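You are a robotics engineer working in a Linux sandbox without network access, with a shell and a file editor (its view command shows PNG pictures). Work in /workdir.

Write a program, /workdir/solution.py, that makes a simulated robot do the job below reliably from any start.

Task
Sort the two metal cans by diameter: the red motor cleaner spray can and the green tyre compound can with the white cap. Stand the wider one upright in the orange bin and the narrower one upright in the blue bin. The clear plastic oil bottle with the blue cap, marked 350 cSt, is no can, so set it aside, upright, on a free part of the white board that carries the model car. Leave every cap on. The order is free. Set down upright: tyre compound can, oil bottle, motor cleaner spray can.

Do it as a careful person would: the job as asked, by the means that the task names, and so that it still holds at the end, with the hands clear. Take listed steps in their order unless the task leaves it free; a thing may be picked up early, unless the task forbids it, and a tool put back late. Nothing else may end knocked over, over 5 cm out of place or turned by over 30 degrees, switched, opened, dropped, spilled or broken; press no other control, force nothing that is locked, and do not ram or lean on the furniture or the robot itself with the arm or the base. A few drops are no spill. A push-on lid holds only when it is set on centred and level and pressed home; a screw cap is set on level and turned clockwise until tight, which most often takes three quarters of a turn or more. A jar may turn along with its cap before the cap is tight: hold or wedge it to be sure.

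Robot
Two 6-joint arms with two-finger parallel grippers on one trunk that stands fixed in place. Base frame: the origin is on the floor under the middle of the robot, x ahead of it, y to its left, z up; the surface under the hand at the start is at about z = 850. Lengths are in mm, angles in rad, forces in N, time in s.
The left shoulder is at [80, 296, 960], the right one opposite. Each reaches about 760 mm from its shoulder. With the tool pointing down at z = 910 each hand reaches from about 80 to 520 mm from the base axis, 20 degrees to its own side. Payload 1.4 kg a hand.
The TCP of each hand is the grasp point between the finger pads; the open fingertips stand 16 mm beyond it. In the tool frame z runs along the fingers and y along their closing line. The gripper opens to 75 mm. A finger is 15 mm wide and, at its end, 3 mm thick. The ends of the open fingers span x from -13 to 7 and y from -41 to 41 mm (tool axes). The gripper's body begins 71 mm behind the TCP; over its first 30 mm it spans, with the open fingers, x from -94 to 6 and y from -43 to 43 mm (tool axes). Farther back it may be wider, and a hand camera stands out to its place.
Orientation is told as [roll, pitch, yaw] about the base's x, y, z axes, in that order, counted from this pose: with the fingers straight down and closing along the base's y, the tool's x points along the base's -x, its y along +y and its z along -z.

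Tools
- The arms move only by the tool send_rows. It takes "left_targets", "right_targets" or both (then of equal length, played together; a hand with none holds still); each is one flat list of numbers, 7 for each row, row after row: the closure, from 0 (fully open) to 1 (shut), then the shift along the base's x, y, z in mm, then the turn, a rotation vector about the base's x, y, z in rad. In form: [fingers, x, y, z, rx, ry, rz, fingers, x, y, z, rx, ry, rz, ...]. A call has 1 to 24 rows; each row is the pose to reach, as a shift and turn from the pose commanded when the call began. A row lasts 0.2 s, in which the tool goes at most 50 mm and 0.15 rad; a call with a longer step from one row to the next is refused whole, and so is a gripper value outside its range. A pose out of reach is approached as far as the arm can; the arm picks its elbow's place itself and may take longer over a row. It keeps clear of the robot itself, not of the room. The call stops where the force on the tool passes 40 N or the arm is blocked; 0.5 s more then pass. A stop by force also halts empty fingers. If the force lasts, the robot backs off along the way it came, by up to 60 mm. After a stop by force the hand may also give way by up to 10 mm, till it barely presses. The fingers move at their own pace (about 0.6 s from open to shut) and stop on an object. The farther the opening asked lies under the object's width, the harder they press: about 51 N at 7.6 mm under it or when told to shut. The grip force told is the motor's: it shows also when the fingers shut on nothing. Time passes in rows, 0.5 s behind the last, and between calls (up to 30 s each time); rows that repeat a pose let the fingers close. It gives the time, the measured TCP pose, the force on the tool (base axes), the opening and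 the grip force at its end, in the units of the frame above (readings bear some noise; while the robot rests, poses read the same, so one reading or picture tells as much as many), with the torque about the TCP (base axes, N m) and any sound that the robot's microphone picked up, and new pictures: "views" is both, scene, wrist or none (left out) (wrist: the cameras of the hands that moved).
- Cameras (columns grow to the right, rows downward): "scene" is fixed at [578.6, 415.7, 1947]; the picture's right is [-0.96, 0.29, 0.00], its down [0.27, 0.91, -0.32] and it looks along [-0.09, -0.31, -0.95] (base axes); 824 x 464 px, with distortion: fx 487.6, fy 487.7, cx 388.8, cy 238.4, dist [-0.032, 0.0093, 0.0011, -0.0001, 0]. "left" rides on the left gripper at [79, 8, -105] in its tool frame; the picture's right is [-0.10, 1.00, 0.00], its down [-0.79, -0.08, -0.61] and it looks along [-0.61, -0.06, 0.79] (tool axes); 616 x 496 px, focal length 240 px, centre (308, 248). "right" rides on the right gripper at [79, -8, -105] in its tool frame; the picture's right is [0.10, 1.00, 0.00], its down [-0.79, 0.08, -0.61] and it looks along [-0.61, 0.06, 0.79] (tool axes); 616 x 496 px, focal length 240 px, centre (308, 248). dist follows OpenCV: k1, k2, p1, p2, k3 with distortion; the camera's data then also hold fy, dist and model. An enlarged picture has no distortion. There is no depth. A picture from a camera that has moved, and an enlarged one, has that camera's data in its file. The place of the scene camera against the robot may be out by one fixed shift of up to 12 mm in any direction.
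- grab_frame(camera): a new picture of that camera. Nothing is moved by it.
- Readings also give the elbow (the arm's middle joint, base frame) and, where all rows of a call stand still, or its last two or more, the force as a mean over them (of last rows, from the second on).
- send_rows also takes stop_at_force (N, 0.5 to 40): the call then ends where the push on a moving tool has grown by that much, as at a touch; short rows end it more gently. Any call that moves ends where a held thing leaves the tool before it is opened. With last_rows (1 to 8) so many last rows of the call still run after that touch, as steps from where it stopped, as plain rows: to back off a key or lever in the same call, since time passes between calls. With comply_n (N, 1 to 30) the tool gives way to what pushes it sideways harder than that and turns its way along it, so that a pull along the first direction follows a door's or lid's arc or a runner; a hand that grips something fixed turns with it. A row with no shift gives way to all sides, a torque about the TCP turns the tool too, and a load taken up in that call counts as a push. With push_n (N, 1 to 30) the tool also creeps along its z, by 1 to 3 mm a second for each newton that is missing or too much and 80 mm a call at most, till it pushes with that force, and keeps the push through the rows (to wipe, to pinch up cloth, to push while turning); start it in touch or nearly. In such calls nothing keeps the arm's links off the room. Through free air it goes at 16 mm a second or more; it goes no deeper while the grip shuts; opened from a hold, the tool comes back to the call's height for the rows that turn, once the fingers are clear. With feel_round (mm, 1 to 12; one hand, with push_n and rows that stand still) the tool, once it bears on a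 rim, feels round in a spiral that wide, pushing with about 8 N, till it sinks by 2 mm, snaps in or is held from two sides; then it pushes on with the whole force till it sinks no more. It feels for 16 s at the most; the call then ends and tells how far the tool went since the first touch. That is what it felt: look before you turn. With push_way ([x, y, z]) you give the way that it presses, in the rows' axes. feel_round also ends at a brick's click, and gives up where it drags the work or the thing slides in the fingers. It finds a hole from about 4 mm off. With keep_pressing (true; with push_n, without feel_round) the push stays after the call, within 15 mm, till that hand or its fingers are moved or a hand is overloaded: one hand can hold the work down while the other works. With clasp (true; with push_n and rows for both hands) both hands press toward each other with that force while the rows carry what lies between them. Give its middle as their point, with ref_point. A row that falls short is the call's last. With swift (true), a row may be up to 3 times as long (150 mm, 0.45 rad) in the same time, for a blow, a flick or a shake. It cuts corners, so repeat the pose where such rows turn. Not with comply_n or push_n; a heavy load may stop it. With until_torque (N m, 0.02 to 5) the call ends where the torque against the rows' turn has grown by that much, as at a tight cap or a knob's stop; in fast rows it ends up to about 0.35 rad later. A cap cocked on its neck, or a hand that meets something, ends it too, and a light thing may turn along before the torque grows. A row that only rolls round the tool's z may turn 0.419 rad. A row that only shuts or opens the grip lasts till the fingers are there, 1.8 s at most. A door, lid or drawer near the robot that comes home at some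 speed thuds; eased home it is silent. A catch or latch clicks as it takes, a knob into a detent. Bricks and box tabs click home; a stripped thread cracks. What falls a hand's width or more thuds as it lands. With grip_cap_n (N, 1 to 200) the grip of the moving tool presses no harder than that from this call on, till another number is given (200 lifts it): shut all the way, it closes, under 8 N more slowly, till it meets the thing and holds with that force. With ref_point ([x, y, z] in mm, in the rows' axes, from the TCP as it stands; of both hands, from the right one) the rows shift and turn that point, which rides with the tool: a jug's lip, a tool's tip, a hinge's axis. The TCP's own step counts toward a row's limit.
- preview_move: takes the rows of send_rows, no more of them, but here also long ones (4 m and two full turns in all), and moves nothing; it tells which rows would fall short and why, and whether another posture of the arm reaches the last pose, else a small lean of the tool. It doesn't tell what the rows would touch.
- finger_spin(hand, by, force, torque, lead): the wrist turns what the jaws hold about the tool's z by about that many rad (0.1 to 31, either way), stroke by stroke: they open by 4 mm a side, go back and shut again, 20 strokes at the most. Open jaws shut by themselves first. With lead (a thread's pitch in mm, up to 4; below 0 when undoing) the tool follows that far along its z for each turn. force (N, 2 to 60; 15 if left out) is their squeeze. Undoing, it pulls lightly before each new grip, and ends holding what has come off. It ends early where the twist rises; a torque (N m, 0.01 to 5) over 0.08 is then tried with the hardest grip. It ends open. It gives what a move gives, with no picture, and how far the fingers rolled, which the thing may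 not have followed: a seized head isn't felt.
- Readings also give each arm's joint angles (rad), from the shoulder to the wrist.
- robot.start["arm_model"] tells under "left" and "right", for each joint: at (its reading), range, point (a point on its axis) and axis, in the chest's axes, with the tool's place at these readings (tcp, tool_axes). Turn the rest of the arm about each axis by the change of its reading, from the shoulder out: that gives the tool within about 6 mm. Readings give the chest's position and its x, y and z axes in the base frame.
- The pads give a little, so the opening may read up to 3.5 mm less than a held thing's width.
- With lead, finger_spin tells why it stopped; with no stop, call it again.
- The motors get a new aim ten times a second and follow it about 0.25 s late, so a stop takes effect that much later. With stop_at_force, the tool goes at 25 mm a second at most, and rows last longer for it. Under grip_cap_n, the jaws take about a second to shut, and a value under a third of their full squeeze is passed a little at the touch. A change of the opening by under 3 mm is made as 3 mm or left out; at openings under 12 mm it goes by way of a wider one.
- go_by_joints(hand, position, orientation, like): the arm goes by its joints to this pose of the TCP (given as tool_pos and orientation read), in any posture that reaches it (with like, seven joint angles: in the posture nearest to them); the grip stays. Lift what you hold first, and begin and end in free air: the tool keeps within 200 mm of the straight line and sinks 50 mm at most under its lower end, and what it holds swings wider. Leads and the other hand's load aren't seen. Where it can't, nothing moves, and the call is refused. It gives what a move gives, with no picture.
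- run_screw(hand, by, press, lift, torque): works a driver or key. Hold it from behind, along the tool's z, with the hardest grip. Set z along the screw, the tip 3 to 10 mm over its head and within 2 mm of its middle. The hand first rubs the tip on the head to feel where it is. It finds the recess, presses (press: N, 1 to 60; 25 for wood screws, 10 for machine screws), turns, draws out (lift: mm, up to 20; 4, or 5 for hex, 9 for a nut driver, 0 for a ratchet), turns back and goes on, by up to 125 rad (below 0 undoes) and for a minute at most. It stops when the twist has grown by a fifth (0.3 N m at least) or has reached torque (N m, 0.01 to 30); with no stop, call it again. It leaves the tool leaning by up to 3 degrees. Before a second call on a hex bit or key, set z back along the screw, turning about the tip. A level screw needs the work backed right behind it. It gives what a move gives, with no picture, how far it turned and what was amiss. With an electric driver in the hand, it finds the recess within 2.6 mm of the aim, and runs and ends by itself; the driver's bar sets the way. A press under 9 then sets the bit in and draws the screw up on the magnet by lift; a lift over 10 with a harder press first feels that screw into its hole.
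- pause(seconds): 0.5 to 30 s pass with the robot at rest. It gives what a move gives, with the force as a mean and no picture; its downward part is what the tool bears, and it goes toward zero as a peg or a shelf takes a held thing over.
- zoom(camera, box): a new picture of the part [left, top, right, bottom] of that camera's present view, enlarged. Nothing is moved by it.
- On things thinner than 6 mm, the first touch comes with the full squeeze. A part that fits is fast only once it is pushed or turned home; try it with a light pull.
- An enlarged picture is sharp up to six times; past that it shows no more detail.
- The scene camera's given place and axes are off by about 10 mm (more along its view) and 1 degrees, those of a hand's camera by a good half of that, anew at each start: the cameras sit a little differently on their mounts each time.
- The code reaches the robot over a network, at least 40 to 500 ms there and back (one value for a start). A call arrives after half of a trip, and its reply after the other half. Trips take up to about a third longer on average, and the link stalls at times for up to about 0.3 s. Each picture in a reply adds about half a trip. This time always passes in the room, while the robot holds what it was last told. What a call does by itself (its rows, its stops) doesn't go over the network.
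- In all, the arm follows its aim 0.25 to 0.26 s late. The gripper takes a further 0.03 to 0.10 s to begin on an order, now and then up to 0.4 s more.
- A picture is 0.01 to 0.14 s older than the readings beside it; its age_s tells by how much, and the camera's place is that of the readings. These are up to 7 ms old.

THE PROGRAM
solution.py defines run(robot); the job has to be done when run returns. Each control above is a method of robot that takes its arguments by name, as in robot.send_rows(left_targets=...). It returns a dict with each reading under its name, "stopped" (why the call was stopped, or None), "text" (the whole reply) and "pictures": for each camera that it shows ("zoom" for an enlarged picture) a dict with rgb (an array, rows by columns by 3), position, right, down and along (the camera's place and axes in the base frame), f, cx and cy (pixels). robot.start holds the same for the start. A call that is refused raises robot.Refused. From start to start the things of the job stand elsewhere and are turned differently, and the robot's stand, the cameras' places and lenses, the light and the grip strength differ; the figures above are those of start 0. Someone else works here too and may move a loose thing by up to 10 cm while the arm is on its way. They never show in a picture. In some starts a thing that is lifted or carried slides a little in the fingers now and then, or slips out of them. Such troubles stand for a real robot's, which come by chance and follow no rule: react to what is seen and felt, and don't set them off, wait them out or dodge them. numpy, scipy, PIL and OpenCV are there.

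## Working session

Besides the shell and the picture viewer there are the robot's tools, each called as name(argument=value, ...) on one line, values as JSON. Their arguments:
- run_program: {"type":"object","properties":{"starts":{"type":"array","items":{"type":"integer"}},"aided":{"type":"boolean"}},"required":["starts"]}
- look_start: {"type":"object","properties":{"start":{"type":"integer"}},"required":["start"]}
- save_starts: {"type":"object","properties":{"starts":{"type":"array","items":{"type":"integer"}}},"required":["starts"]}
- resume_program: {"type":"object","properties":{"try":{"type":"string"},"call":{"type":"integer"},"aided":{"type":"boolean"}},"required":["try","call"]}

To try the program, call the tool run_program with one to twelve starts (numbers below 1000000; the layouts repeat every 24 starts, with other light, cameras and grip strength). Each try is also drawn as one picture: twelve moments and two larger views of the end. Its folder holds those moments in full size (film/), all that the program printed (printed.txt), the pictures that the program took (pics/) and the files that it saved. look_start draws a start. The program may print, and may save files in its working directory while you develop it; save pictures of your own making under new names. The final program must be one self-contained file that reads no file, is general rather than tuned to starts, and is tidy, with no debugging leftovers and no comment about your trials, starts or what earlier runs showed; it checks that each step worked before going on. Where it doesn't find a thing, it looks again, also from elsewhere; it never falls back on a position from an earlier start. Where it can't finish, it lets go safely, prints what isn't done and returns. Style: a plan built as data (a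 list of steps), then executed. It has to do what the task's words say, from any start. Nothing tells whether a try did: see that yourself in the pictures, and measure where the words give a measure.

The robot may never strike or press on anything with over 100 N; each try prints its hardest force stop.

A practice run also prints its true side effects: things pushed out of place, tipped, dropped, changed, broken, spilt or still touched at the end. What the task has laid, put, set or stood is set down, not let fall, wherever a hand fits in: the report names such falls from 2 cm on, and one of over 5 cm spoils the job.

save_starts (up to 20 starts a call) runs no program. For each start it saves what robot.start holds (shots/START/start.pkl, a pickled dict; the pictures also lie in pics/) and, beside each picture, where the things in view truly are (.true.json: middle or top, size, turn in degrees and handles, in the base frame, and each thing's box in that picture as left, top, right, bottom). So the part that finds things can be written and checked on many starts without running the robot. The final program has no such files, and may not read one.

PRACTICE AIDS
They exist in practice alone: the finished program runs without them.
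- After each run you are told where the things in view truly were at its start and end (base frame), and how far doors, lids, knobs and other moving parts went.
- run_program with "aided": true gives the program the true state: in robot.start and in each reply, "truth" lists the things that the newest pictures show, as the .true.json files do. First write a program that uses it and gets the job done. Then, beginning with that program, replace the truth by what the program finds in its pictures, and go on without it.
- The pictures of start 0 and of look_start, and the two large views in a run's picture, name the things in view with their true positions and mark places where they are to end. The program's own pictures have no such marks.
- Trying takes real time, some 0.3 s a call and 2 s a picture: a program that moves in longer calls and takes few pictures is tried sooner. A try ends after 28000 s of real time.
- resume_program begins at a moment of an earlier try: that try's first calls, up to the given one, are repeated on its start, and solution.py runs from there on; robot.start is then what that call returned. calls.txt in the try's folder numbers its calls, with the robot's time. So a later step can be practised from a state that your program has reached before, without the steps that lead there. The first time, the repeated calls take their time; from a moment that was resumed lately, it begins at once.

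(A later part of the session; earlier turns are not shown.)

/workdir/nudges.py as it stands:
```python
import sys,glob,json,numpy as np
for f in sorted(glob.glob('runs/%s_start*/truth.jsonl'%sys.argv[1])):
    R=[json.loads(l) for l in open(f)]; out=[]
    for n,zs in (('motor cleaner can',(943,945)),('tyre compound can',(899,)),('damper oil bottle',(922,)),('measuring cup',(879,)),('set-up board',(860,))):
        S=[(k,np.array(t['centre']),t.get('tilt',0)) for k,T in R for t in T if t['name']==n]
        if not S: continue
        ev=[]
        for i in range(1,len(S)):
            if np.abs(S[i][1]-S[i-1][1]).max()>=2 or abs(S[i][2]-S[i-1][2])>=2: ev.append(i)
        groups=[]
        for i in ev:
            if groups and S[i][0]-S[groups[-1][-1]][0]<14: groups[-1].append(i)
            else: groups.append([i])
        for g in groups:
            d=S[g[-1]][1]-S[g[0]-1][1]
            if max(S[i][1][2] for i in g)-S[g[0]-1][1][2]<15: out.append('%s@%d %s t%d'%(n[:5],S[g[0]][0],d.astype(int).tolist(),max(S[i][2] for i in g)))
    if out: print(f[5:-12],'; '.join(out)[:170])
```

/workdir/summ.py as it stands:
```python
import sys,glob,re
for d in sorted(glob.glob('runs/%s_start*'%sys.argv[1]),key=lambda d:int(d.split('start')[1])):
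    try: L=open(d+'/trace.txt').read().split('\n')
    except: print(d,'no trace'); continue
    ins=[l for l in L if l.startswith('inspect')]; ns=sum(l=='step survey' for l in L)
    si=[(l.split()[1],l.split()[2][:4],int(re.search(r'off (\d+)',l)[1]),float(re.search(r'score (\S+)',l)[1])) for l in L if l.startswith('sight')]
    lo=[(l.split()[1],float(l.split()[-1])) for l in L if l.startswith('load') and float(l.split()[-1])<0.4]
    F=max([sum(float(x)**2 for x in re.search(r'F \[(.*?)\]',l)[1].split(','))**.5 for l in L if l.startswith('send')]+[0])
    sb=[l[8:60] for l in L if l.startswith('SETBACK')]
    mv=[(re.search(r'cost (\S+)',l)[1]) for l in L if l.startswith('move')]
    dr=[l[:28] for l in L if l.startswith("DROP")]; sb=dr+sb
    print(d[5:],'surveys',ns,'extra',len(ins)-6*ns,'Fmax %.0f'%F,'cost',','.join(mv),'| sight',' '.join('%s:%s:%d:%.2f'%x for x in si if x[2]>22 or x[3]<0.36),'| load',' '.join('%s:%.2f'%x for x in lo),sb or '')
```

```bash
cd /workdir && python3 summ.py 029; python3 nudges.py 029; grep -H -E "^short|NOT CLEAR|SETBACK" runs/029_start*/trace.txt | awk '{print}' | cut -c1-170 | head -80
```

```text
029_start70 surveys 4 extra 15 Fmax 10 cost 3.9,2.8,27.1 | sight  | load  
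029_start74 surveys 4 extra 15 Fmax 15 cost 1.1,21.9,7.9 | sight  | load  
029_start95 surveys 4 extra 15 Fmax 12 cost 0.5,30.7,4.3 | sight  | load  
029_start98 surveys 4 extra 15 Fmax 12 cost 8.0,1.0,22.9 | sight  | load  
029_start111 surveys 4 extra 15 Fmax 12 cost 1.3,40.4,4.6 | sight  | load  
029_start112 surveys 4 extra 15 Fmax 14 cost 7.5,0.5,18.6 | sight  | load  
029_start122 surveys 4 extra 15 Fmax 12 cost 7.8,0.9,20.3 | sight  | load  
029_start135 surveys 4 extra 15 Fmax 13 cost 0.4,31.4,5.2 | sight  | load  
029_start142 surveys 4 extra 15 Fmax 14 cost 3.8,2.7,23.1 | sight  | load  
029_start143 surveys 4 extra 15 Fmax 10 cost 0.4,36.2,4.2 | sight  | load  
runs/029_start111/trace.txt:short 0 24.55 8.09 [ -8.78   5.28 -22.31]
runs/029_start111/trace.txt:short 0 13.14 5.77 [  4.55  -2.45 -12.09]
runs/029_start111/trace.txt:short 0 19.92 -1.13 [ 1.46 -0.71 19.86]
runs/029_start111/trace.txt:short 0 16.69 -1.98 [ -0.97  -4.23 -16.12]
runs/029_start111/trace.txt:short 0 11.34 3.83 [  0.24  -1.02 -11.29]
runs/029_start111/trace.txt:short 0 12.56 2.15 [ -2.95  -1.75 -12.08]
runs/029_start112/trace.txt:short 0 10.63 3.2 [  1.64   0.1  -10.5 ]
runs/029_start112/trace.txt:short 0 12.5 -0.98 [ 4.2   0.11 11.78]
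runs/029_start112/trace.txt:short 0 22.81 8.28 [ -7.19   5.12 -21.03]
runs/029_start112/trace.txt:short 0 16.29 -3.43 [ 1.61 -0.19 16.21]
runs/029_start112/trace.txt:short 0 11.22 -0.31 [  0.19  -1.51 -11.11]
runs/029_start112/trace.txt:short 0 16.95 0.6 [  0.05   0.76 -16.93]
runs/029_start112/trace.txt:short 0 10.67 -3.4 [ 0.46  0.94 10.62]
runs/029_start122/trace.txt:short 0 50.52 -0.34 [  1.4   0.3 -50.5]
runs/029_start122/trace.txt:short 1 51.1 -1.64 [ -0.2   0.2 -51.1]
runs/029_start122/trace.txt:short 2 47.65 -1.39 [ -2.2  -0.1 -47.6]
runs/029_start122/trace.txt:short 0 15.05 2.59 [ -1.7   -3.14 -14.62]
runs/029_start122/trace.txt:short 0 21.72 7.34 [ -8.93   2.64 -19.62]
runs/029_start122/trace.txt:short 0 10.42 4.27 [ -1.25   0.65 -10.33]
runs/029_start122/trace.txt:short 0 12.16 -1.5 [-2.53 -1.35 11.82]
runs/029_start122/trace.txt:short 0 17.33 0.85 [  2.15   2.13 -17.06]
runs/029_start135/trace.txt:short 0 22.35 9.22 [ -8.44  -4.96 -20.09]
runs/029_start135/trace.txt:short 1 13.46 2.29 [ -1.85  -0.61 -13.31]
runs/029_start135/trace.txt:short 0 14.32 3.15 [ -4.66  -1.48 -13.45]
runs/029_start135/trace.txt:short 0 15.11 -1.06 [  0.19  -3.11 -14.79]
runs/029_start135/trace.txt:short 0 11.7 4.25 [  1.75   0.7  -11.55]
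runs/029_start135/trace.txt:short 0 10.52 -0.92 [ 2.57 -0.9  10.16]
runs/029_start135/trace.txt:short 0 12.73 2.0 [ -3.41  -2.19 -12.07]
runs/029_start142/trace.txt:short 0 10.19 3.8 [-2.34 -1.29 -9.83]
runs/029_start142/trace.txt:short 0 13.9 3.53 [ 4.29  0.08 13.22]
runs/029_start142/trace.txt:short 0 18.47 7.73 [ -8.99  -0.   -16.13]
runs/029_start142/trace.txt:short 0 10.67 3.44 [ -2.37   0.6  -10.39]
runs/029_start142/trace.txt:short 0 11.45 1.64 [  2.42  -2.88 -10.82]
runs/029_start143/trace.txt:short 0 19.21 6.97 [ -9.23   0.75 -16.83]
runs/029_start143/trace.txt:short 0 20.72 3.53 [ -3.39   2.97 -20.22]
runs/029_start143/trace.txt:short 0 15.57 -2.95 [-0.84 -0.03 15.55]
runs/029_start143/trace.txt:short 0 18.96 0.21 [  1.18  -2.9  -18.7 ]
runs/029_start143/trace.txt:short 0 15.26 3.81 [ -6.51  -2.72 -13.53]
runs/029_start143/trace.txt:short 0 12.09 2.56 [ 4.63  1.21 11.1 ]
runs/029_start143/trace.txt:short 0 10.35 0.36 [  1.12  -1.26 -10.21]
runs/029_start70/trace.txt:short 0 13.78 2.69 [ -4.07  -0.72 -13.15]
runs/029_start70/trace.txt:short 0 12.57 1.61 [ 3.66 -0.66 12.01]
runs/029_start70/trace.txt:short 0 24.45 8.97 [-11.06   0.38 -21.8 ]
runs/029_start70/trace.txt:short 0 16.62 3.37 [ -4.88   0.36 -15.88]
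runs/029_start70/trace.txt:short 0 10.58 -0.18 [-4.16 -1.26  9.64]
runs/029_start70/trace.txt:short 0 12.84 1.61 [  2.84  -1.78 -12.4 ]
runs/029_start74/trace.txt:short 0 53.24 2.12 [  1.9   0.7 -53.2]
runs/029_start74/trace.txt:short 1 52.91 2.64 [ -0.8   0.8 -52.9]
runs/029_start74/trace.txt:short 2 48.22 -1.17 [ -1.4   0.1 -48.2]
runs/029_start74/trace.txt:short 0 23.35 8.07 [ -9.95   3.71 -20.79]
runs/029_start74/trace.txt:short 0 10.21 -3.26 [ 2.29 -3.39  9.35]
runs/029_start74/trace.txt:short 0 20.68 4.51 [ -5.76   3.82 -19.49]
runs/029_start74/trace.txt:short 0 14.79 -2.98 [-1.09  0.81 14.73]
runs/029_start74/trace.txt:short 0 19.94 -2.04 [ -2.98   0.13 -19.72]
runs/029_start74/trace.txt:short 0 10.15 4.0 [  0.85   0.28 -10.11]
runs/029_start74/trace.txt:short 0 13.1 -3.95 [-0.21 -1.25 13.03]
runs/029_start74/trace.txt:short 0 14.35 1.06 [ -1.21  -3.42 -13.88]
runs/029_start95/trace.txt:short 0 19.11 7.02 [ -9.88   0.9  -16.33]
runs/029_start95/trace.txt:short 0 10.45 -1.36 [-3.88 -1.9   9.52]
runs/029_start95/trace.txt:short 0 13.24 0.93 [  1.75  -3.94 -12.52]
runs/029_start95/trace.txt:short 0 14.04 3.62 [ -3.71  -1.78 -13.42]
runs/029_start98/trace.txt:short 0 51.69 -0.14 [  3.1   0.3 -51.6]
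runs/029_start98/trace.txt:short 1 52.21 -1.28 [  0.1   0.8 -52.2]
runs/029_start98/trace.txt:short 2 47.24 0.32 [ -2.   -0.1 -47.2]
runs/029_start98/trace.txt:short 0 13.9 4.67 [ -3.73  -1.42 -13.31]
runs/029_start98/trace.txt:short 0 11.71 0.57 [ 1.5  -0.24 11.61]
runs/029_start98/trace.txt:short 0 12.56 3.88 [ -1.21  -2.49 -12.25]
runs/029_start98/trace.txt:short 0 20.04 8.8 [ -9.55   3.34 -17.3 ]
runs/029_start98/trace.txt:short 0 13.0 3.46 [ -2.32   1.7  -12.68]
runs/029_start98/trace.txt:short 0 11.63 -0.51 [-4.39 -0.51 10.75]
runs/029_start98/trace.txt:short 0 19.05 0.16 [  1.07   1.51 -18.96]
```

```bash
cd /workdir && head -24 runs/029_start74/trace.txt | cut -c1-200; grep -l -E "^short 2" runs/029_start*/trace.txt
```

```text
step unfold
truth ('tyre comp', [527.0, -80.0, 897.0], -90.0, 4) ('bin-77', [345.0, -77.0, 875.0], 155.0, 0) ('damper oi', [527.0, 60.0, 905.0], 129.0, 0) ('set-up bo', [808.0, 100.0, 860.0], -90.0, 0) ('motor cl
send l 1.2 [493.2 303.8 931.8] F [-4.9, -0.5, -2.3] gap 75.1 0.0 
short 0 53.24 2.12 [  1.9   0.7 -53.2]
send l 2.1 [490.5 303.9 932.1] F [-3.3, -0.4, -2.6] gap 75.1 0.0 
short 1 52.91 2.64 [ -0.8   0.8 -52.9]
send l 3.0 [489.9 303.2 936.8] F [6.0, 0.8, 1.0] gap 75.1 0.2 
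short 2 48.22 -1.17 [ -1.4   0.1 -48.2]
send l 5.3 [ 481.   302.5 1092.5] F [5.8, 0.7, 5.1] gap 75.1 0.1 
send r 6.8 [ 392.1 -296.8  978.7] F [-2.9, -0.7, -4.0] gap 75.1 0.1 
send r 9.1 [ 382.4 -297.5 1094.8] F [4.9, -1.2, 4.1] gap 75.1 0.0 
step retire
route [ 170.  540. 1130.] 
send l 12.4 [ 170.8  540.3 1131.6] F [0.0, -1.0, -3.6] gap 75.1 0.1 
route [ 170. -540. 1130.] 
send r 15.6 [ 171.4 -540.4 1131.1] F [0.8, 4.0, -6.4] gap 75.1 0.2 
step calibrate
mount left [0.92 0.84] [0.1 0.7 3.6] [-0.4  0.7  4.2]
mount right [0.93 0.92] [ 1.7 -1.1 -8.3] [ 1.4 -2.3 -8.5]
step survey
plate 0.76 [-6.02 15.74 23.17]
inspect white board [811.54 100.86 849.57] [0. 0. 1.] 0.72
inspect white board [869.44 100.98 849.61] [-0.  0.  1.] 0.55
inspect white board [736.41 100.86 849.7 ] [0. 0. 1.] 0.54
runs/029_start122/trace.txt
runs/029_start74/trace.txt
runs/029_start98/trace.txt
```

```bash
cd /workdir && cat mkt.sh p8_hook.py p8_move.py p8_blind.py; cat nudges.py; ls runs | sed 's/_start.*//' | uniq -c
```

```text
#!/bin/bash
cd /workdir; cat p0_head.py p1_vision.py p2_arm.py p3_bench.py p4_plan.py p5_steps.py $1 p9_trace.py > solution.py; python3 -m py_compile solution.py


_carry = Worker.carry
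_dropped = []


def _test_carry(self, item):
    import random
    rng = random.Random(int(abs(self.hand.robot.start["right_tool_pos"][0] * 10 + self.hand.robot.start["left_tool_pos"][1] * 7)))
    which = rng.choice(DROP_WHICH)
    if not _dropped and item is self.bench.items[which]:
        _dropped.append(1)
        hand = self.hand
        lifted = hand.pose
        way = rng.uniform(0, 6.28)
        tilt = (0.62 if which == 1 else 0.45) * np.array([np.cos(way), np.sin(way), 0])
        if tilt @ lifted.rot[:, 1] < -0.25:
            tilt = -tilt
        load = hand.load_pose
        hand.move(Pose(load.pos - 45 * UP, turn(tilt) @ load.rot) @ hand.held.inverse(), step=15)
        trace("DROP", item.name, tilt)
        hand.closure = 0.0
        hand.send(np.zeros((3, 6)))
        hand.move(lifted.shifted(15 * UP))
        hand.load = None
        hand.closure = 1
        hand.send(np.zeros((4, 6)))
        raise Setback("test drop")
    _carry(self, item)


Worker.carry = _test_carry
DROP_WHICH = [1, 2]


import random
_approach, _carry = Worker.approach, Worker.carry
_done = set()


def _fake_move(self, thing):
    bench = self.bench
    rng = random.Random(int(abs(bench.robot.start["right_tool_pos"][0] * 10 + bench.robot.start["left_tool_pos"][1] * 7)) + len(_done))
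    _done.add(thing)
    x, y = bench.overview.project(thing.middle).astype(int)
    bench.first_overview.channels[:HAZE, max(y - 25, 0):y + 25, max(x - 25, 0):x + 25] += 1
    others = bench.room(without=thing).pillars
    for _ in range(200):
        a, r = rng.uniform(0, 6.28), rng.uniform(15, 100)
        pose = thing.pose.shifted(r * np.array([np.cos(a), np.sin(a), 0]))
        P = thing.pillars(pose)
        if 320 < pose.pos[0] < 535 and (cdist(P[:, :2], others[:, :2]) - others[:, 2]).min() > P[0, 2] + 15:
            trace("FAKE", thing.name, pose.pos - thing.pose.pos)
            thing.pose = pose
            return


def _test_approach(self, item):
    if item not in _done:
        _fake_move(self, item)
    _approach(self, item)


def _test_carry(self, item):
    if item.goal not in _done and item.goal is not self.bench.board:
        _fake_move(self, item.goal)
    _carry(self, item)


Worker.approach, Worker.carry = _test_approach, _test_carry


_find = Bench.find
_calls = []


def _blind_find(self, thing, hand_view=None):
    import random
    rng = random.Random(int(abs(self.robot.start["right_tool_pos"][0] * 10 + self.robot.start["left_tool_pos"][1] * 7)))
    which = rng.sample(self.items + self.bins, 2)
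    if thing in which and hand_view is None and len(_calls) < 4:
        _calls.append(1)
        trace("BLIND", thing.name)
        return
    _find(self, thing, hand_view)


Bench.find = _blind_find
import sys,glob,json,numpy as np
for f in sorted(glob.glob('runs/%s_start*/truth.jsonl'%sys.argv[1])):
    R=[json.loads(l) for l in open(f)]; out=[]
    for n,zs in (('motor cleaner can',(943,945)),('tyre compound can',(899,)),('damper oil bottle',(922,)),('measuring cup',(879,)),('set-up board',(860,))):
        S=[(k,np.array(t['centre']),t.get('tilt',0)) for k,T in R for t in T if t['name']==n]
        if not S: continue
        ev=[]
        for i in range(1,len(S)):
            if np.abs(S[i][1]-S[i-1][1]).max()>=2 or abs(S[i][2]-S[i-1][2])>=2: ev.append(i)
        groups=[]
        for i in ev:
            if groups and S[i][0]-S[groups[-1][-1]][0]<14: groups[-1].append(i)
            else: groups.append([i])
        for g in groups:
            d=S[g[-1]][1]-S[g[0]-1][1]
            if max(S[i][1][2] for i in g)-S[g[0]-1][1][2]<15: out.append('%s@%d %s t%d'%(n[:5],S[g[0]][0],d.astype(int).tolist(),max(S[i][2] for i in g)))
    if out: print(f[5:-12],'; '.join(out)[:170])
      1 003
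      1 004
      1 005
      6 006
      2 007
      1 008
      1 009
      8 010
      4 011
      8 012
      4 013
      6 014
     10 015
      6 016
      8 017
      4 018
      6 019
      2 020
      4 021
      8 022
     12 023
     10 024
      8 025
     12 027
     12 028
     10 029
```

```bash
cd /workdir && ./mkt.sh p8_hook.py && echo ok
```

```text
ok
```

run_program(starts=[113,114,115,116,117,120], aided=true)

```text
start 113: the program ran to its end; ended at 517 s after 441 calls; force stops 0; side effects: none; picture: runs/030_start113/film.png
truly, at the start (base frame, mm): tyre compound can middle [527.0, -80.0, 897.0], turned -90.0 degrees; parts bin middle [338.0, -171.0, 875.0], turned -89.0 degrees; damper oil bottle middle [530.0, 116.0, 905.0], turned -114.0 degrees; set-up board middle [808.0, 100.0, 860.0], turned -90.0 degrees; motor cleaner can middle [517.0, 254.0, 939.0], turned 78.0 degrees; parts bin middle [376.0, 320.0, 875.0], turned -27.0 degrees; spray button middle [517.0, 254.0, 1037.0], slid to -0.0 (shut 0.0, open 3.0); dauber cap middle [526.0, -80.0, 907.0], turned -90.0 degrees; spur gear middle [660.0, -254.0, 859.0], turned -90.0 degrees; dusting brush middle [638.0, -394.0, 858.0], turned -20.0 degrees; parts tray middle [660.0, -230.0, 863.0], turned -90.0 degrees; spur gear middle [660.0, -204.0, 859.0], turned -90.0 degrees; measuring cup middle [380.0, 120.0, 879.0], turned -90.0 degrees; battery pack middle [650.0, 520.0, 862.0], turned -83.0 degrees; tools drawer middle [481.0, -500.0, 652.0], slid to 0.0 (shut 0.0, open 380.0); oil bottle cap middle [530.0, 116.0, 955.0], turned -114.0 degrees
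truly, at the end (base frame, mm): tyre compound can middle [340.0, -170.0, 899.0], turned -38.0 degrees; parts bin middle [339.0, -171.0, 875.0], turned -89.0 degrees; damper oil bottle middle [382.0, 35.0, 905.0], turned 49.0 degrees; set-up board middle [808.0, 100.0, 860.0], turned -90.0 degrees; motor cleaner can middle [391.0, 321.0, 943.0], turned 88.0 degrees; parts bin middle [386.0, 321.0, 875.0], turned -27.0 degrees; spray button middle [391.0, 321.0, 1041.0], slid to -0.0 (shut 0.0, open 3.0); measuring cup middle [380.0, 120.0, 879.0], turned -90.0 degrees; oil bottle cap middle [382.0, 35.0, 955.0], turned 49.0 degrees; dauber cap middle [340.0, -170.0, 909.0], turned -38.0 degrees
truly, parts that move: spray button slides from 0 (shut) to 3 (open) mm: -0 at the start, -0 to -0 on the way, -0 at the end; tools drawer slides from 0 (shut) to 380 (open) mm: 0 at the start, 0 to 0 on the way, 0 at the end; wheel hub turns from 0 (shut) to 360 (open) degrees: 0 at the start, 0 to 0 on the way, 0 at the end; pinion gear turns from 0 (shut) to 360 (open) degrees: -0 at the start, -0 to -0 on the way, -0 at the end; rear axle turns from 0 (shut) to 360 (open) degrees: 0 at the start, 0 to 0 on the way, 0 at the end
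Setback: test drop.
Setback: the left hand fell 402 mm short.
Setback: the left hand fell 399 mm short.
Setback: the left hand fell 396 mm short.
Setback: the left hand fell 394 mm short.
Setback: the left hand fell 392 mm short.
Setback: the left hand fell 389 mm short.
Setback: the left hand fell 388 mm short.
Setback: the left hand fell 386 mm short.
Setback: the left hand fell 385 mm short.
Setback: the left hand fell 385 mm short.
Setback: the left hand fell 383 mm short.
Setback: the left hand fell 382 mm short.
Setback: the left hand fell 380 mm short.
Setback: the left hand fell 380 mm short.
Setback: the left hand fell 379 mm short.
Setback: the left hand fell 378 mm short.
Setback: the left hand fell 378 mm short.
Setback: the left hand fell 377 mm short.
Setback: the left hand fell 377 mm short.
Setback: the left hand fell 377 mm short.
Setback: the left hand fell 376 mm short.
Setback: the left hand fell 376 mm short.
Setback: the left hand fell 376 mm short.
Setback: the left hand fell 376 mm short.
Setback: the left hand fell 376 mm short.
Setback: the left hand fell 376 mm short.
Setback: the left hand fell 376 mm short.
Setback: the left hand fell 376 mm short.
Setback: the left hand fell 375 mm short.
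Setback: the left hand fell 375 mm short.
Setback: the left hand fell 375 mm short.
Setback: the left hand fell 375 mm short.
Setback: the left hand fell 375 mm short.
Setback: the left hand fell 375 mm short.
Setback: the left hand fell 375 mm short.
Setback: the left hand fell 375 mm short.
Setback: the left hand fell 375 mm short.
Setback: the left hand fell 375 mm short.
Setback: the left hand fell 375 mm short.
Done: the tyre compound can (52 mm across) stands in its place, the blue bin.
Done: the motor cleaner spray can (66 mm across) stands in its place, the orange bin.
NOT done: the oil bottle does not stand in its place.

start 114: the program ran to its end; ended at 443 s after 340 calls; force stops 0; side effects: none; picture: runs/030_start114/film.png
truly, at the start (base frame, mm): tyre compound can middle [527.0, -280.0, 897.0], turned -90.0 degrees; parts bin middle [354.0, -274.0, 875.0], turned -144.0 degrees; damper oil bottle middle [523.0, -82.0, 905.0], turned -57.0 degrees; set-up board middle [808.0, -100.0, 860.0], turned -90.0 degrees; motor cleaner can middle [516.0, 82.0, 939.0], turned -5.0 degrees; parts bin middle [325.0, 180.0, 875.0], turned 175.0 degrees; dauber cap middle [526.0, -280.0, 907.0], turned -90.0 degrees; battery pack middle [650.0, 320.0, 862.0], turned -83.0 degrees; spur gear middle [660.0, -404.0, 859.0], turned -90.0 degrees; parts tray middle [660.0, -430.0, 863.0], turned -90.0 degrees; spur gear middle [660.0, -454.0, 859.0], turned -90.0 degrees; spray button middle [516.0, 82.0, 1037.0], slid to -0.0 (shut 0.0, open 3.0); battery pack middle [718.0, 275.0, 862.0], turned -86.0 degrees; measuring cup middle [380.0, -80.0, 879.0], turned -90.0 degrees; dusting brush middle [638.0, -594.0, 858.0], turned -20.0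 degrees; lap timer start key middle [658.0, 503.0, 866.0], slid to -0.0 (shut 0.0, open 1.0)
truly, at the end (base frame, mm): tyre compound can middle [359.0, -272.0, 899.0], turned -58.0 degrees; parts bin middle [356.0, -274.0, 875.0], turned -144.0 degrees; damper oil bottle middle [659.0, -202.0, 922.0], turned 169.0 degrees; set-up board middle [808.0, -100.0, 860.0], turned -90.0 degrees; motor cleaner can middle [335.0, 174.0, 943.0], turned -8.0 degrees; parts bin middle [334.0, 175.0, 875.0], turned 175.0 degrees; dauber cap middle [359.0, -272.0, 909.0], turned -58.0 degrees; spray button middle [335.0, 174.0, 1041.0], slid to -0.0 (shut 0.0, open 3.0)
truly, parts that move: spray button slides from 0 (shut) to 3 (open) mm: -0 at the start, -0 to -0 on the way, -0 at the end; lap timer start key slides from 0 (shut) to 1 (open) mm: -0 at the start, -0 to -0 on the way, -0 at the end; wheel hub turns from 0 (shut) to 360 (open) degrees: 0 at the start, 0 to 0 on the way, 0 at the end; rear axle turns from 0 (shut) to 360 (open) degrees: 0 at the start, 0 to 0 on the way, -0 at the end; pinion gear turns from 0 (shut) to 360 (open) degrees: -0 at the start, -0 to -0 on the way, 0 at the end
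Setback: test drop.
Done: the tyre compound can (52 mm across) stands in its place, the blue bin.
Done: the motor cleaner spray can (67 mm across) stands in its place, the orange bin.
Done: the oil bottle (38 mm across) stands in its place, the white board.

start 115: the program ran to its end; ended at 337 s after 225 calls; force stops 1, the hardest at 40 N; side effects: none; picture: runs/030_start115/film.png
truly, at the start (base frame, mm): tyre compound can middle [527.0, 20.0, 897.0], turned -90.0 degrees; parts bin middle [389.0, -107.0, 875.0], turned 18.0 degrees; damper oil bottle middle [444.0, 153.0, 905.0], turned 167.0 degrees; set-up board middle [808.0, 200.0, 860.0], turned -90.0 degrees; motor cleaner can middle [489.0, 325.0, 939.0], turned 103.0 degrees; parts bin middle [387.0, 471.0, 875.0], turned 107.0 degrees; measuring cup middle [380.0, 220.0, 879.0], turned -90.0 degrees; oil bottle cap middle [444.0, 153.0, 955.0], turned 167.0 degrees; spray button middle [489.0, 325.0, 1037.0], slid to -0.0 (shut 0.0, open 3.0); dusting brush middle [638.0, -294.0, 858.0], turned -20.0 degrees; tools drawer middle [481.0, -400.0, 652.0], slid to 0.0 (shut 0.0, open 380.0); spur gear middle [660.0, -154.0, 859.0], turned -90.0 degrees; parts tray middle [660.0, -130.0, 863.0], turned -90.0 degrees; spur gear middle [660.0, -104.0, 859.0], turned -90.0 degrees; dauber cap middle [526.0, 20.0, 907.0], turned -90.0 degrees; rear axle middle [649.0, 192.0, 904.0], turned to 0.0 degrees (shut 0.0, open 360.0)
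truly, at the end (base frame, mm): tyre compound can middle [397.0, -102.0, 899.0], turned -134.0 degrees; parts bin middle [393.0, -105.0, 875.0], turned 18.0 degrees; damper oil bottle middle [646.0, 85.0, 922.0], turned 179.0 degrees; set-up board middle [808.0, 200.0, 860.0], turned -90.0 degrees; motor cleaner can middle [390.0, 473.0, 943.0], turned 104.0 degrees; parts bin middle [389.0, 472.0, 875.0], turned 106.0 degrees; spray button middle [390.0, 474.0, 1041.0], slid to -0.0 (shut 0.0, open 3.0); measuring cup middle [380.0, 220.0, 879.0], turned -90.0 degrees
truly, parts that move: spray button slides from 0 (shut) to 3 (open) mm: -0 at the start, -0 to -0 on the way, -0 at the end; tools drawer slides from 0 (shut) to 380 (open) mm: 0 at the start, 0 to 0 on the way, 0 at the end; rear axle turns from 0 (shut) to 360 (open) degrees: 0 at the start, 0 to 0 on the way, 0 at the end; wheel hub turns from 0 (shut) to 360 (open) degrees: 0 at the start, 0 to 0 on the way, 0 at the end; pinion gear turns from 0 (shut) to 360 (open) degrees: -0 at the start, -0 to -0 on the way, -0 at the end
Setback: stopped in row 3 (left hand): the force on the tool passed its limit at 40 N (the readings are from after the stop); the commanded pose is now the measured one.
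Done: the tyre compound can (52 mm across) stands in its place, the blue bin.
Done: the motor cleaner spray can (66 mm across) stands in its place, the orange bin.
Done: the oil bottle (37 mm across) stands in its place, the white board.

start 116: the program ran to its end; ended at 316 s after 230 calls; force stops 0; side effects: none; picture: runs/030_start116/film.png
truly, at the start (base frame, mm): tyre compound can middle [527.0, -80.0, 897.0], turned -90.0 degrees; parts bin middle [346.0, -185.0, 875.0], turned 56.0 degrees; damper oil bottle middle [448.0, 87.0, 905.0], turned 171.0 degrees; set-up board middle [808.0, 100.0, 860.0], turned -90.0 degrees; motor cleaner can middle [521.0, 262.0, 941.0], turned 90.0 degrees; parts bin middle [369.0, 292.0, 875.0], turned 66.0 degrees; measuring cup middle [380.0, 120.0, 879.0], turned -90.0 degrees; oil bottle cap middle [448.0, 87.0, 955.0], turned 171.0 degrees; spray button middle [516.0, 262.0, 1038.0], slid to -0.0 (shut 0.0, open 3.0); rear axle middle [649.0, 92.0, 904.0], turned to 0.0 degrees (shut 0.0, open 360.0); dauber cap middle [526.0, -80.0, 907.0], turned -90.0 degrees; wheel hub middle [649.0, 54.0, 904.0], turned to 0.0 degrees (shut 0.0, open 360.0); pinion gear middle [671.0, 67.0, 907.0], turned to -0.0 degrees (shut 0.0, open 360.0); tools drawer middle [481.0, -500.0, 652.0], slid to 0.0 (shut 0.0, open 380.0); dusting brush middle [638.0, -394.0, 858.0], turned -20.0 degrees; spur gear middle [660.0, -254.0, 859.0], turned -90.0 degrees
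truly, at the end (base frame, mm): tyre compound can middle [351.0, -181.0, 899.0], turned -68.0 degrees; parts bin middle [349.0, -184.0, 875.0], turned 56.0 degrees; damper oil bottle middle [648.0, 201.0, 922.0], turned -167.0 degrees; set-up board middle [808.0, 100.0, 860.0], turned -90.0 degrees; motor cleaner can middle [381.0, 291.0, 943.0], turned 118.0 degrees; parts bin middle [379.0, 291.0, 875.0], turned 66.0 degrees; spray button middle [381.0, 291.0, 1041.0], slid to -0.0 (shut 0.0, open 3.0)
truly, parts that move: spray button slides from 0 (shut) to 3 (open) mm: -0 at the start, -0 to -0 on the way, -0 at the end; rear axle turns from 0 (shut) to 360 (open) degrees: 0 at the start, 0 to 0 on the way, 0 at the end; wheel hub turns from 0 (shut) to 360 (open) degrees: 0 at the start, 0 to 0 on the way, 0 at the end; pinion gear turns from 0 (shut) to 360 (open) degrees: -0 at the start, -0 to -0 on the way, -0 at the end; tools drawer slides from 0 (shut) to 380 (open) mm: 0 at the start, 0 to 0 on the way, 0 at the end
Setback: test drop.
Done: the tyre compound can (52 mm across) stands in its place, the blue bin.
Done: the motor cleaner spray can (66 mm across) stands in its place, the orange bin.
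Done: the oil bottle (38 mm across) stands in its place, the white board.

start 117: the program ran to its end; ended at 556 s after 399 calls; force stops 0; side effects: none; picture: runs/030_start117/film.png
truly, at the start (base frame, mm): tyre compound can middle [527.0, -280.0, 897.0], turned -90.0 degrees; parts bin middle [409.0, -250.0, 875.0], turned 93.0 degrees; damper oil bottle middle [451.0, -107.0, 905.0], turned -41.0 degrees; set-up board middle [808.0, -100.0, 860.0], turned -90.0 degrees; motor cleaner can middle [515.0, 40.0, 939.0], turned -90.0 degrees; parts bin middle [380.0, 156.0, 875.0], turned 154.0 degrees; battery pack middle [650.0, 320.0, 862.0], turned -83.0 degrees; lap timer reset key middle [658.0, 477.0, 866.0], slid to -0.0 (shut 0.0, open 1.0); battery pack middle [718.0, 275.0, 862.0], turned -86.0 degrees; spray button middle [515.0, 40.0, 1037.0], slid to -0.0 (shut 0.0, open 3.0); tools drawer middle [481.0, -700.0, 652.0], slid to 0.0 (shut 0.0, open 380.0); lap timer start key middle [658.0, 503.0, 866.0], slid to -0.0 (shut 0.0, open 1.0); pocket lap timer middle [670.0, 490.0, 859.0], turned -90.0 degrees; cleaning swab middle [715.0, 152.0, 855.0], turned -22.0 degrees; dusting brush middle [638.0, -594.0, 858.0], turned -20.0 degrees; dauber cap middle [526.0, -280.0, 907.0], turned -90.0 degrees
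truly, at the end (base frame, mm): tyre compound can middle [411.0, -249.0, 899.0], turned -10.0 degrees; parts bin middle [409.0, -250.0, 875.0], turned 93.0 degrees; damper oil bottle middle [679.0, -205.0, 922.0], turned 168.0 degrees; set-up board middle [808.0, -100.0, 860.0], turned -90.0 degrees; motor cleaner can middle [390.0, 152.0, 943.0], turned -79.0 degrees; parts bin middle [387.0, 153.0, 875.0], turned 154.0 degrees; dauber cap middle [411.0, -249.0, 909.0], turned -10.0 degrees; spray button middle [390.0, 152.0, 1041.0], slid to -0.0 (shut 0.0, open 3.0)
truly, parts that move: lap timer reset key slides from 0 (shut) to 1 (open) mm: -0 at the start, -0 to -0 on the way, -0 at the end; spray button slides from 0 (shut) to 3 (open) mm: -0 at the start, -0 to -0 on the way, -0 at the end; tools drawer slides from 0 (shut) to 380 (open) mm: 0 at the start, 0 to 0 on the way, 0 at the end; lap timer start key slides from 0 (shut) to 1 (open) mm: -0 at the start, -0 to -0 on the way, -0 at the end; wheel hub turns from 0 (shut) to 360 (open) degrees: 0 at the start, 0 to 0 on the way, 0 at the end; rear axle turns from 0 (shut) to 360 (open) degrees: 0 at the start, 0 to 0 on the way, 0 at the end; pinion gear turns from 0 (shut) to 360 (open) degrees: -0 at the start, -0 to -0 on the way, -0 at the end
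Setback: test drop.
Done: the tyre compound can (54 mm across) stands in its place, the blue bin.
Done: the motor cleaner spray can (67 mm across) stands in its place, the orange bin.
Done: the oil bottle (39 mm across) stands in its place, the white board.

start 120: the program ran to its end; ended at 1190 s after 631 calls; force stops 0; side effects: motor cleaner tipped; measuring cup was pushed out of place; picture: runs/030_start120/film.png
truly, at the start (base frame, mm): tyre compound can middle [527.0, -30.0, 897.0], turned -90.0 degrees; parts bin middle [376.0, -71.0, 875.0], turned 170.0 degrees; damper oil bottle middle [482.0, 118.0, 905.0], turned -22.0 degrees; set-up board middle [808.0, 150.0, 860.0], turned -90.0 degrees; motor cleaner can middle [436.0, 276.0, 939.0], turned 75.0 degrees; parts bin middle [412.0, 442.0, 875.0], turned 19.0 degrees; measuring cup middle [380.0, 170.0, 879.0], turned -90.0 degrees; oil bottle cap middle [482.0, 118.0, 955.0], turned -22.0 degrees; dusting brush middle [638.0, -344.0, 858.0], turned -20.0 degrees; spur gear middle [660.0, -204.0, 859.0], turned -90.0 degrees; tools drawer middle [481.0, -450.0, 652.0], slid to 0.0 (shut 0.0, open 380.0); parts tray middle [660.0, -180.0, 863.0], turned -90.0 degrees; spur gear middle [660.0, -154.0, 859.0], turned -90.0 degrees; dauber cap middle [526.0, -30.0, 907.0], turned -90.0 degrees; rear axle middle [649.0, 142.0, 904.0], turned to 0.0 degrees (shut 0.0, open 360.0); sponge middle [750.0, -450.0, 869.0]
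truly, at the end (base frame, mm): tyre compound can middle [380.0, -76.0, 899.0], turned -78.0 degrees; parts bin middle [379.0, -74.0, 875.0], turned 170.0 degrees; damper oil bottle middle [645.0, 248.0, 922.0], turned 64.0 degrees; set-up board middle [808.0, 150.0, 860.0], turned -90.0 degrees; motor cleaner can middle [422.0, 110.0, 883.0], turned -53.0 degrees; parts bin middle [412.0, 442.0, 875.0], turned 19.0 degrees
truly, parts that move: tools drawer slides from 0 (shut) to 380 (open) mm: 0 at the start, 0 to 0 on the way, 0 at the end; rear axle turns from 0 (shut) to 360 (open) degrees: 0 at the start, 0 to 0 on the way, 0 at the end; tyres drawer slides from 0 (shut) to 380 (open) mm: 0 at the start, 0 to 0 on the way, 0 at the end; spray button slides from 0 (shut) to 3 (open) mm: -0 at the start, -0 to -0 on the way, -0 at the end; wheel hub turns from 0 (shut) to 360 (open) degrees: 0 at the start, 0 to 0 on the way, 0 at the end; pinion gear turns from 0 (shut) to 360 (open) degrees: -0 at the start, -0 to -0 on the way, -0 at the end
Setback: test drop.
Setback: there is no clear way for the left hand.
Setback: there is no clear way for the left hand.
Setback: there is no clear way for the left hand.
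Setback: there is no clear way for the left hand.
Setback: there is no clear way for the left hand.
Setback: there is no clear way for the left hand.
Setback: there is no clear way for the left hand.
Setback: the motor cleaner spray can slipped out of the hand.
Done: the tyre compound can (52 mm across) stands in its place, the blue bin.
NOT done: the motor cleaner spray can does not stand in its place.
Done: the oil bottle (37 mm across) stands in its place, the white board.
```

```bash
cd /workdir && f=runs/030_start113/trace.txt; n=$(grep -n "402 mm short" $f | head -1 | cut -d: -f1); sed -n "$((n-60)),$((n+14))p" $f | grep -v "^inspect" | cut -c1-220
```

```text
send l 382.5 [296.   92.8 969. ] F [-3.4, 3.6, -3.9] gap 62.9 0.0 
sight 52 oil bottle off 10 [-7.5 -7.1  4.6] [-0.8  0.8 -0.6] score 0.59 err [9.3 1.9 7.5] [ 1.  -2.2 -4.1]
step grasp oil bottle
send l 384.8 [318.6  66.1 938.1] F [-4.7, 4.7, -2.4] gap 62.9 0.2 
sight 53 oil bottle off 1 [-0.8  0.  -2.1] [-0.3  0.1  0.4] score 0.59 err [7.1 3.2 6.1] [ 1.  -2.  -3.7]
miss 85 [-3.02  0.81 -2.32]
send l 386.5 [336.4  48.1 913.9] F [-1.1, 1.6, -1.6] gap 62.9 0.0 
sight 54 oil bottle off 2 [-2.   0.8 -1.1] [-0.1 -0.  -0. ] score 0.6 err [4.9 4.1 6.5] [ 1.  -1.9 -3.7]
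miss 50 [-5.77  0.71 -0.65]
send l 388.1 [347.5  36.9 892.6] F [-0.4, 2.4, 1.4] gap 62.9 0.0 
sight 55 oil bottle off 1 [-0.9  0.8 -1.2] [-0.1 -0.1 -0. ] score 0.73 err [3.1 4.4 6.2] [ 1.  -1.8 -3.7]
miss 25 [-2.92  0.08  0.15]
send l 389.6 [356.3  27.2 871. ] F [-2.9, 4.1, 0.6] gap 62.9 0.1 
sight 56 oil bottle off 1 [ 0.6 -1.1 -2.3] [-0.1 -0.1  0. ] score 0.76 err [2.5 4.9 3.6] [ 1.  -1.6 -3.6]
miss 0 [ 2.94 -0.13 -2.56]
send l 391.7 [355.9  28.5 873.7] F [-1.6, 2.1, 0.4] gap 35.0 58.3 
step lift oil bottle
truth ('damper oi', [360.0, 23.0, 881.0], -138.0, 89)
send l 393.3 [354.3  29.5 888.1] F [-0.4, 0.6, -3.3] gap 35.0 57.8 
short 0 10.78 3.37 [ -1.57   1.07 -10.61]
truth ('damper oi', [362.0, 21.0, 892.0], -134.0, 90)
send l 394.3 [356.1  28.9 898.8] F [-0.2, 0.1, -3.2] gap 35.0 58.1 
truth ('damper oi', [363.0, 20.0, 935.0], -135.0, 90)
send l 395.7 [357.1  27.6 941.8] F [0.2, 0.2, -3.8] gap 35.0 57.6 
hold 31.68
step carry oil bottle
route [ 357.   28. 1031.] [ 317.   70. 1031.] [ 381.   19. 1031.] [ 381.   19. 1006.] 
truth ('damper oi', [364.0, 18.0, 1027.0], -133.0, 90)
send l 397.9 [ 358.3   26.5 1033.3] F [-0.6, 1.9, -5.0] gap 35.0 58.2 
truth ('damper oi', [314.0, 62.0, 1023.0], 84.0, 52)
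send l 402.1 [ 317.6   66.5 1041.1] F [-0.4, 2.6, -1.6] gap 35.0 57.9 
short 0 10.91 -2.36 [ 0.86 -3.43 10.32]
truth ('damper oi', [313.0, 68.0, 1013.0], 84.0, 49)
send l 403.0 [ 316.3   71.3 1031.5] F [0.2, -0.2, 1.6] gap 35.0 58.0 
truth ('damper oi', [380.0, 34.0, 1004.0], 49.0, 3)
send l 407.0 [ 380.3   19.1 1027.7] F [-0.6, 5.4, -0.5] gap 35.0 57.5 
truth ('damper oi', [381.0, 34.0, 983.0], 50.0, 3)
send l 408.0 [ 381.1   17.9 1006.5] F [0.4, 2.4, 0.7] gap 35.0 58.0 
truth ('damper oi', [380.0, 35.0, 940.0], 49.0, 3)
send l 409.4 [380.6  18.4 963.9] F [0.2, -0.1, 1.3] gap 35.0 58.0 
miss 45 [-0.18 -0.56  1.06]
step set_down oil bottle
truth ('damper oi', [380.0, 36.0, 907.0], 50.0, 3)
send l 412.3 [380.2  18.2 929.9] F [-0.1, 1.5, 0.4] gap 35.0 57.7 
touch 11 33.99 [-0.34 -0.17 12.1 ]
send l 415.1 [382.7  18.2 928.6] F [-0.4, 0.9, 3.8] gap 35.0 57.9 
touch 10 1.27 [ 3.59 -0.1  10.94]
send l 416.9 [382.6  18.6 922.2] F [0.4, -0.9, 1.4] gap 51.1 0.1 
step withdraw
send l 418.5 [360.5   7.2 941.4] F [-0.5, 5.2, -0.2] gap 51.1 0.1 
send l 420.3 [287.9  12.2 979.6] F [1.1, -0.2, -1.2] gap 51.1 0.1 
step retire
route [ 170.  540. 1130.] NOT CLEAR
send l 422.5 [ 252.5  155.8 1024.4] F [-0.8, -4.0, 2.2] gap 51.1 0.1 
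send l 423.3 [ 251.2  157.8 1024.3] F [-0.1, -1.1, 0.0] gap 51.1 0.1 
short 0 404.77 1.02 [  81.19 -382.2  -105.67]
send l 424.1 [ 250.8  158.1 1024.5] F [-0.1, -2.3, 0.8] gap 51.1 0.1 
short 1 404.35 1.94 [  80.78 -381.91 -105.47]
send l 424.9 [ 249.7  160.2 1024.6] F [0.7, -2.9, 0.7] gap 51.1 0.0 
short 2 402.11 2.69 [  79.65 -379.78 -105.42]
SETBACK the left hand fell 402 mm short
step put_back
step withdraw
step retire
route [ 170.  540. 1130.] NOT CLEAR
send l 425.7 [ 248.5  160.8 1026.2] F [1.3, -1.2, 0.4] gap 51.1 0.0 
short 0 400.94 1.29 [  78.53 -379.22 -103.8 ]
send l 426.5 [ 248.   161.7 1025.8] F [-0.4, -2.0, 0.1] gap 51.1 0.0 
short 1 400.08 1.79 [  78.03 -378.31 -104.21]
send l 427.4 [ 245.6  162.6 1025.7] F [0.4, -3.8, 2.3] gap 51.1 0.1 
short 2 398.78 3.07 [  75.58 -377.42 -104.25]
SETBACK the left hand fell 399 mm short
step put_back
step withdraw
step retire
```

```bash
cd /workdir && f=runs/030_start120/trace.txt; grep -E "^(DROP|SETBACK|move|route|truth|step (approach|grasp|lift|carry|set_down))" $f | cut -c1-260 | tail -75
```

```text
truth ('motor cle', [346.0, 196.0, 906.0], 131.0, 89)
truth ('motor cle', [347.0, 196.0, 937.0], 131.0, 89)
step carry motor cleaner spray can
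route [ 452.  152. 1060.] NOT CLEAR
SETBACK there is no clear way for the left hand
truth ('motor cle', [347.0, 199.0, 919.0], 132.0, 90)
truth ('motor cle', [347.0, 201.0, 883.0], 132.0, 90)
route [ 239.  356. 1058.] [ 170.  540. 1130.] 
step approach motor cleaner spray can
move left pitch 0.42 grasp [316.9 176.1 887.9] swing 1.18 target [350.  195.7 850. ] cost 118.3 None 855.0
route [ 292.  355. 1068.] [ 277.  141. 1007.] 
step grasp motor cleaner spray can
step lift motor cleaner spray can
truth ('motor cle', [341.0, 201.0, 890.0], 131.0, 88)
truth ('motor cle', [345.0, 198.0, 902.0], 132.0, 88)
truth ('motor cle', [345.0, 198.0, 936.0], 130.0, 85)
step carry motor cleaner spray can
route [ 345.  196. 1059.] NOT CLEAR
SETBACK there is no clear way for the left hand
truth ('motor cle', [347.0, 200.0, 909.0], 131.0, 87)
truth ('motor cle', [350.0, 203.0, 884.0], 132.0, 89)
route [ 229.  345. 1054.] [ 170.  540. 1130.] 
step approach motor cleaner spray can
move left pitch 0.72 grasp [322. 178. 888.] swing 1.18 target [350.  195.7 850. ] cost 122.1 None 855.0
route [ 283.  341. 1058.] [259. 120. 986.] 
step grasp motor cleaner spray can
step lift motor cleaner spray can
truth ('motor cle', [347.0, 203.0, 892.0], 132.0, 88)
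truth ('motor cle', [349.0, 201.0, 902.0], 132.0, 88)
truth ('motor cle', [350.0, 201.0, 939.0], 132.0, 88)
step carry motor cleaner spray can
route [ 346.  195. 1058.] NOT CLEAR
SETBACK there is no clear way for the left hand
truth ('motor cle', [352.0, 203.0, 911.0], 133.0, 89)
truth ('motor cle', [353.0, 204.0, 883.0], 133.0, 91)
route [ 290.  353. 1046.] [ 170.  540. 1130.] 
step approach motor cleaner spray can
move left pitch 0.12 grasp [324.1 178.6 888. ] swing 1.17 target [455.  152.2 850. ] cost 122.7 None 855.0
route [ 240.  352. 1075.] [ 313.  168. 1017.] 
step grasp motor cleaner spray can
step lift motor cleaner spray can
truth ('motor cle', [347.0, 204.0, 891.0], 132.0, 88)
truth ('motor cle', [352.0, 201.0, 905.0], 132.0, 89)
truth ('motor cle', [353.0, 201.0, 936.0], 132.0, 89)
step carry motor cleaner spray can
route [ 451.  152. 1059.] NOT CLEAR
SETBACK there is no clear way for the left hand
truth ('motor cle', [354.0, 203.0, 919.0], 133.0, 90)
truth ('motor cle', [355.0, 203.0, 883.0], 133.0, 90)
route [ 245.  357. 1058.] [ 170.  540. 1130.] 
step approach motor cleaner spray can
move left pitch 0.42 grasp [324.3 180.1 887.9] swing 1.17 target [350.  195.7 850. ] cost 126.2 None 855.0
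route [ 295.  357. 1069.] [ 285.  144. 1007.] 
step grasp motor cleaner spray can
step lift motor cleaner spray can
truth ('motor cle', [348.0, 204.0, 890.0], 132.0, 88)
truth ('motor cle', [352.0, 203.0, 902.0], 132.0, 88)
truth ('motor cle', [352.0, 203.0, 939.0], 132.0, 88)
step carry motor cleaner spray can
route [ 344.  197. 1058.] NOT CLEAR
SETBACK there is no clear way for the left hand
truth ('motor cle', [354.0, 205.0, 912.0], 133.0, 90)
truth ('motor cle', [354.0, 206.0, 883.0], 133.0, 90)
truth ('motor cle', [348.0, 213.0, 883.0], 133.0, 90)
route [ 232.  347. 1055.] [ 170.  540. 1130.] 
step approach motor cleaner spray can
move left pitch 0.41 grasp [317.2 189.5 887.5] swing -0.11 target [455.  152.2 850. ] cost 129.9 None 855.0
route [ 221.  376. 1068.] [ 272.  215. 1007.] 
step grasp motor cleaner spray can
step lift motor cleaner spray can
truth ('motor cle', [334.0, 218.0, 887.0], 133.0, 88)
truth ('motor cle', [346.0, 212.0, 904.0], 133.0, 89)
truth ('motor cle', [426.0, 104.0, 883.0], -53.0, 90) ('measuring', [406.0, 20.0, 879.0], -25.0, 1)
SETBACK the motor cleaner spray can slipped out of the hand
route [ 231.  373. 1089.] [ 170.  540. 1130.] 
```

```bash
cd /workdir && cat slips.py; python3 slips.py 2>/dev/null | tail -40; ls runs/030_start113 | head -5; grep -n "" runs/030_start113/calls.txt | sed -n '300,330p' | cut -c1-300
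```

```text
import sys,glob,re
import numpy as np
n={}
for d in sorted(glob.glob('runs/01[2-9]_start*')+glob.glob('runs/0[2-9]*_start*')):
    try: L=open(d+'/trace.txt').read().split('\n')
    except: continue
    out=[]; key=None
    for l in L:
        if l.startswith('move'): mv=(float(l.split()[3]),float(re.search(r'grasp \[(.*?)\]',l)[1].split()[2])-850)
        if l.startswith('step lift'): key=l.split()[2]; n[key]=n.get(key,0)+1; step='lift'
        if l.startswith('step carry'): step='carry'
        if l.startswith('step set_down'): key=None
        if key and l.startswith('load'):
            v=np.array(re.findall(r'\[(.*?)\]',l)[0].split(),float)
            if np.linalg.norm(v)>7: out.append('%s:%s slid %.0f (p%.1f h%.0f)'%(key,step,np.linalg.norm(v),*mv))
        if key and 'slipped' in l: out.append('%s:%s OUT (p%.1f h%.0f)'%(key,step,*mv))
    if out: print(d[5:],'; '.join(out))
print(n)
015_start14 motor:lift slid 32 (p0.7 h122); oil:lift slid 45 (p0.8 h64); oil:lift slid 25 (p0.8 h64)
015_start2 motor:lift slid 23 (p0.7 h122)
015_start20 tyre:lift OUT (p0.7 h54); tyre:lift slid 14 (p0.9 h32); tyre:carry slid 20 (p0.9 h32)
015_start23 motor:lift slid 14 (p0.7 h122); oil:lift slid 18 (p0.8 h64)
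015_start8 motor:lift slid 19 (p0.7 h122)
016_start13 tyre:lift OUT (p0.6 h54)
016_start16 oil:lift slid 12 (p0.8 h64)
016_start2 oil:lift slid 15 (p0.8 h64); motor:carry slid 88 (p0.1 h84)
016_start6 tyre:lift OUT (p0.6 h54)
017_start0 oil:lift slid 18 (p0.5 h26)
017_start16 oil:lift slid 13 (p0.8 h54); oil:lift slid 48 (p0.3 h24)
017_start2 motor:lift slid 22 (p0.7 h122); oil:lift slid 8 (p0.7 h54)
017_start4 oil:lift slid 33 (p0.7 h54); oil:carry slid 8 (p0.7 h54)
017_start6 motor:lift slid 22 (p0.7 h122); tyre:lift slid 27 (p0.5 h36); oil:lift slid 57 (p0.7 h54)
018_start13 tyre:lift OUT (p0.5 h36)
018_start16 oil:lift slid 16 (p0.8 h54); oil:lift OUT (p0.3 h24)
018_start2 motor:lift slid 19 (p0.7 h122); tyre:lift OUT (p0.5 h36)
019_start16 tyre:lift slid 22 (p0.5 h36); oil:lift slid 15 (p0.3 h24); oil:carry slid 13 (p0.3 h24); oil:lift slid 15 (p0.3 h23); oil:lift slid 29 (p0.7 h54)
021_start54 tyre:lift slid 12 (p0.5 h36)
022_start57 motor:lift OUT (p0.7 h122); motor:lift OUT (p0.7 h122)
022_start61 oil:lift slid 32 (p0.7 h54); oil:carry OUT (p0.7 h54)
022_start62 oil:lift slid 31 (p0.7 h54)
022_start63 motor:lift slid 13 (p0.7 h122)
022_start65 oil:lift slid 9 (p0.7 h54)
022_start66 tyre:lift OUT (p0.6 h36)
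023_start61 tyre:lift slid 23 (p0.6 h36); tyre:carry OUT (p0.6 h36); tyre:lift slid 29 (p0.7 h36); oil:lift slid 12 (p0.8 h44); tyre:carry slid 10 (p0.6 h36)
023_start70 motor:lift OUT (p0.7 h122)
023_start74 tyre:lift slid 30 (p0.6 h36); motor:carry slid 9 (p0.7 h122)
023_start77 motor:lift slid 44 (p0.7 h122); oil:lift slid 30 (p0.8 h44); oil:carry slid 32 (p0.8 h44)
023_start79 motor:lift OUT (p0.8 h122)
024_start77 oil:lift slid 15 (p0.8 h44)
024_start86 oil:lift slid 9 (p0.7 h44)
025_start96 oil:lift slid 24 (p0.7 h44)
028_start100 tyre:lift OUT (p0.7 h36)
028_start103 motor:lift slid 23 (p0.7 h122)
028_start98 oil:lift slid 18 (p0.8 h44)
029_start122 oil:lift slid 12 (p0.8 h44)
029_start142 oil:carry slid 8 (p0.8 h44)
030_start120 motor:lift OUT (p0.4 h38)
{'motor': 140, 'oil': 153, 'tyre': 137}
calls.txt
film
film.png
fit001_sight.jpg
fit002_sight.jpg
300:300 388.1 s send_rows
301:301 388.1 s grab_frame
302:302 389.6 s send_rows
303:303 389.6 s grab_frame
304:304 391.7 s send_rows
305:305 391.8 s grab_frame
306:306 393.3 s send_rows
307:307 394.3 s send_rows
308:308 395.7 s send_rows
309:309 395.7 s grab_frame
310:310 397.9 s send_rows
311:311 402.1 s send_rows
312:312 403.0 s send_rows
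313:313 407.0 s send_rows
314:314 408.0 s send_rows
315:315 409.4 s send_rows
316:316 409.4 s grab_frame
317:317 412.3 s send_rows
318:318 412.4 s grab_frame
319:319 415.1 s send_rows
320:320 415.2 s grab_frame
321:321 416.9 s send_rows
322:322 418.5 s send_rows
323:323 420.3 s send_rows
324:324 422.5 s send_rows
325:325 423.3 s send_rows
326:326 424.1 s send_rows
327:327 424.9 s send_rows
328:328 425.7 s send_rows
329:329 426.5 s send_rows
330:330 427.4 s send_rows
```

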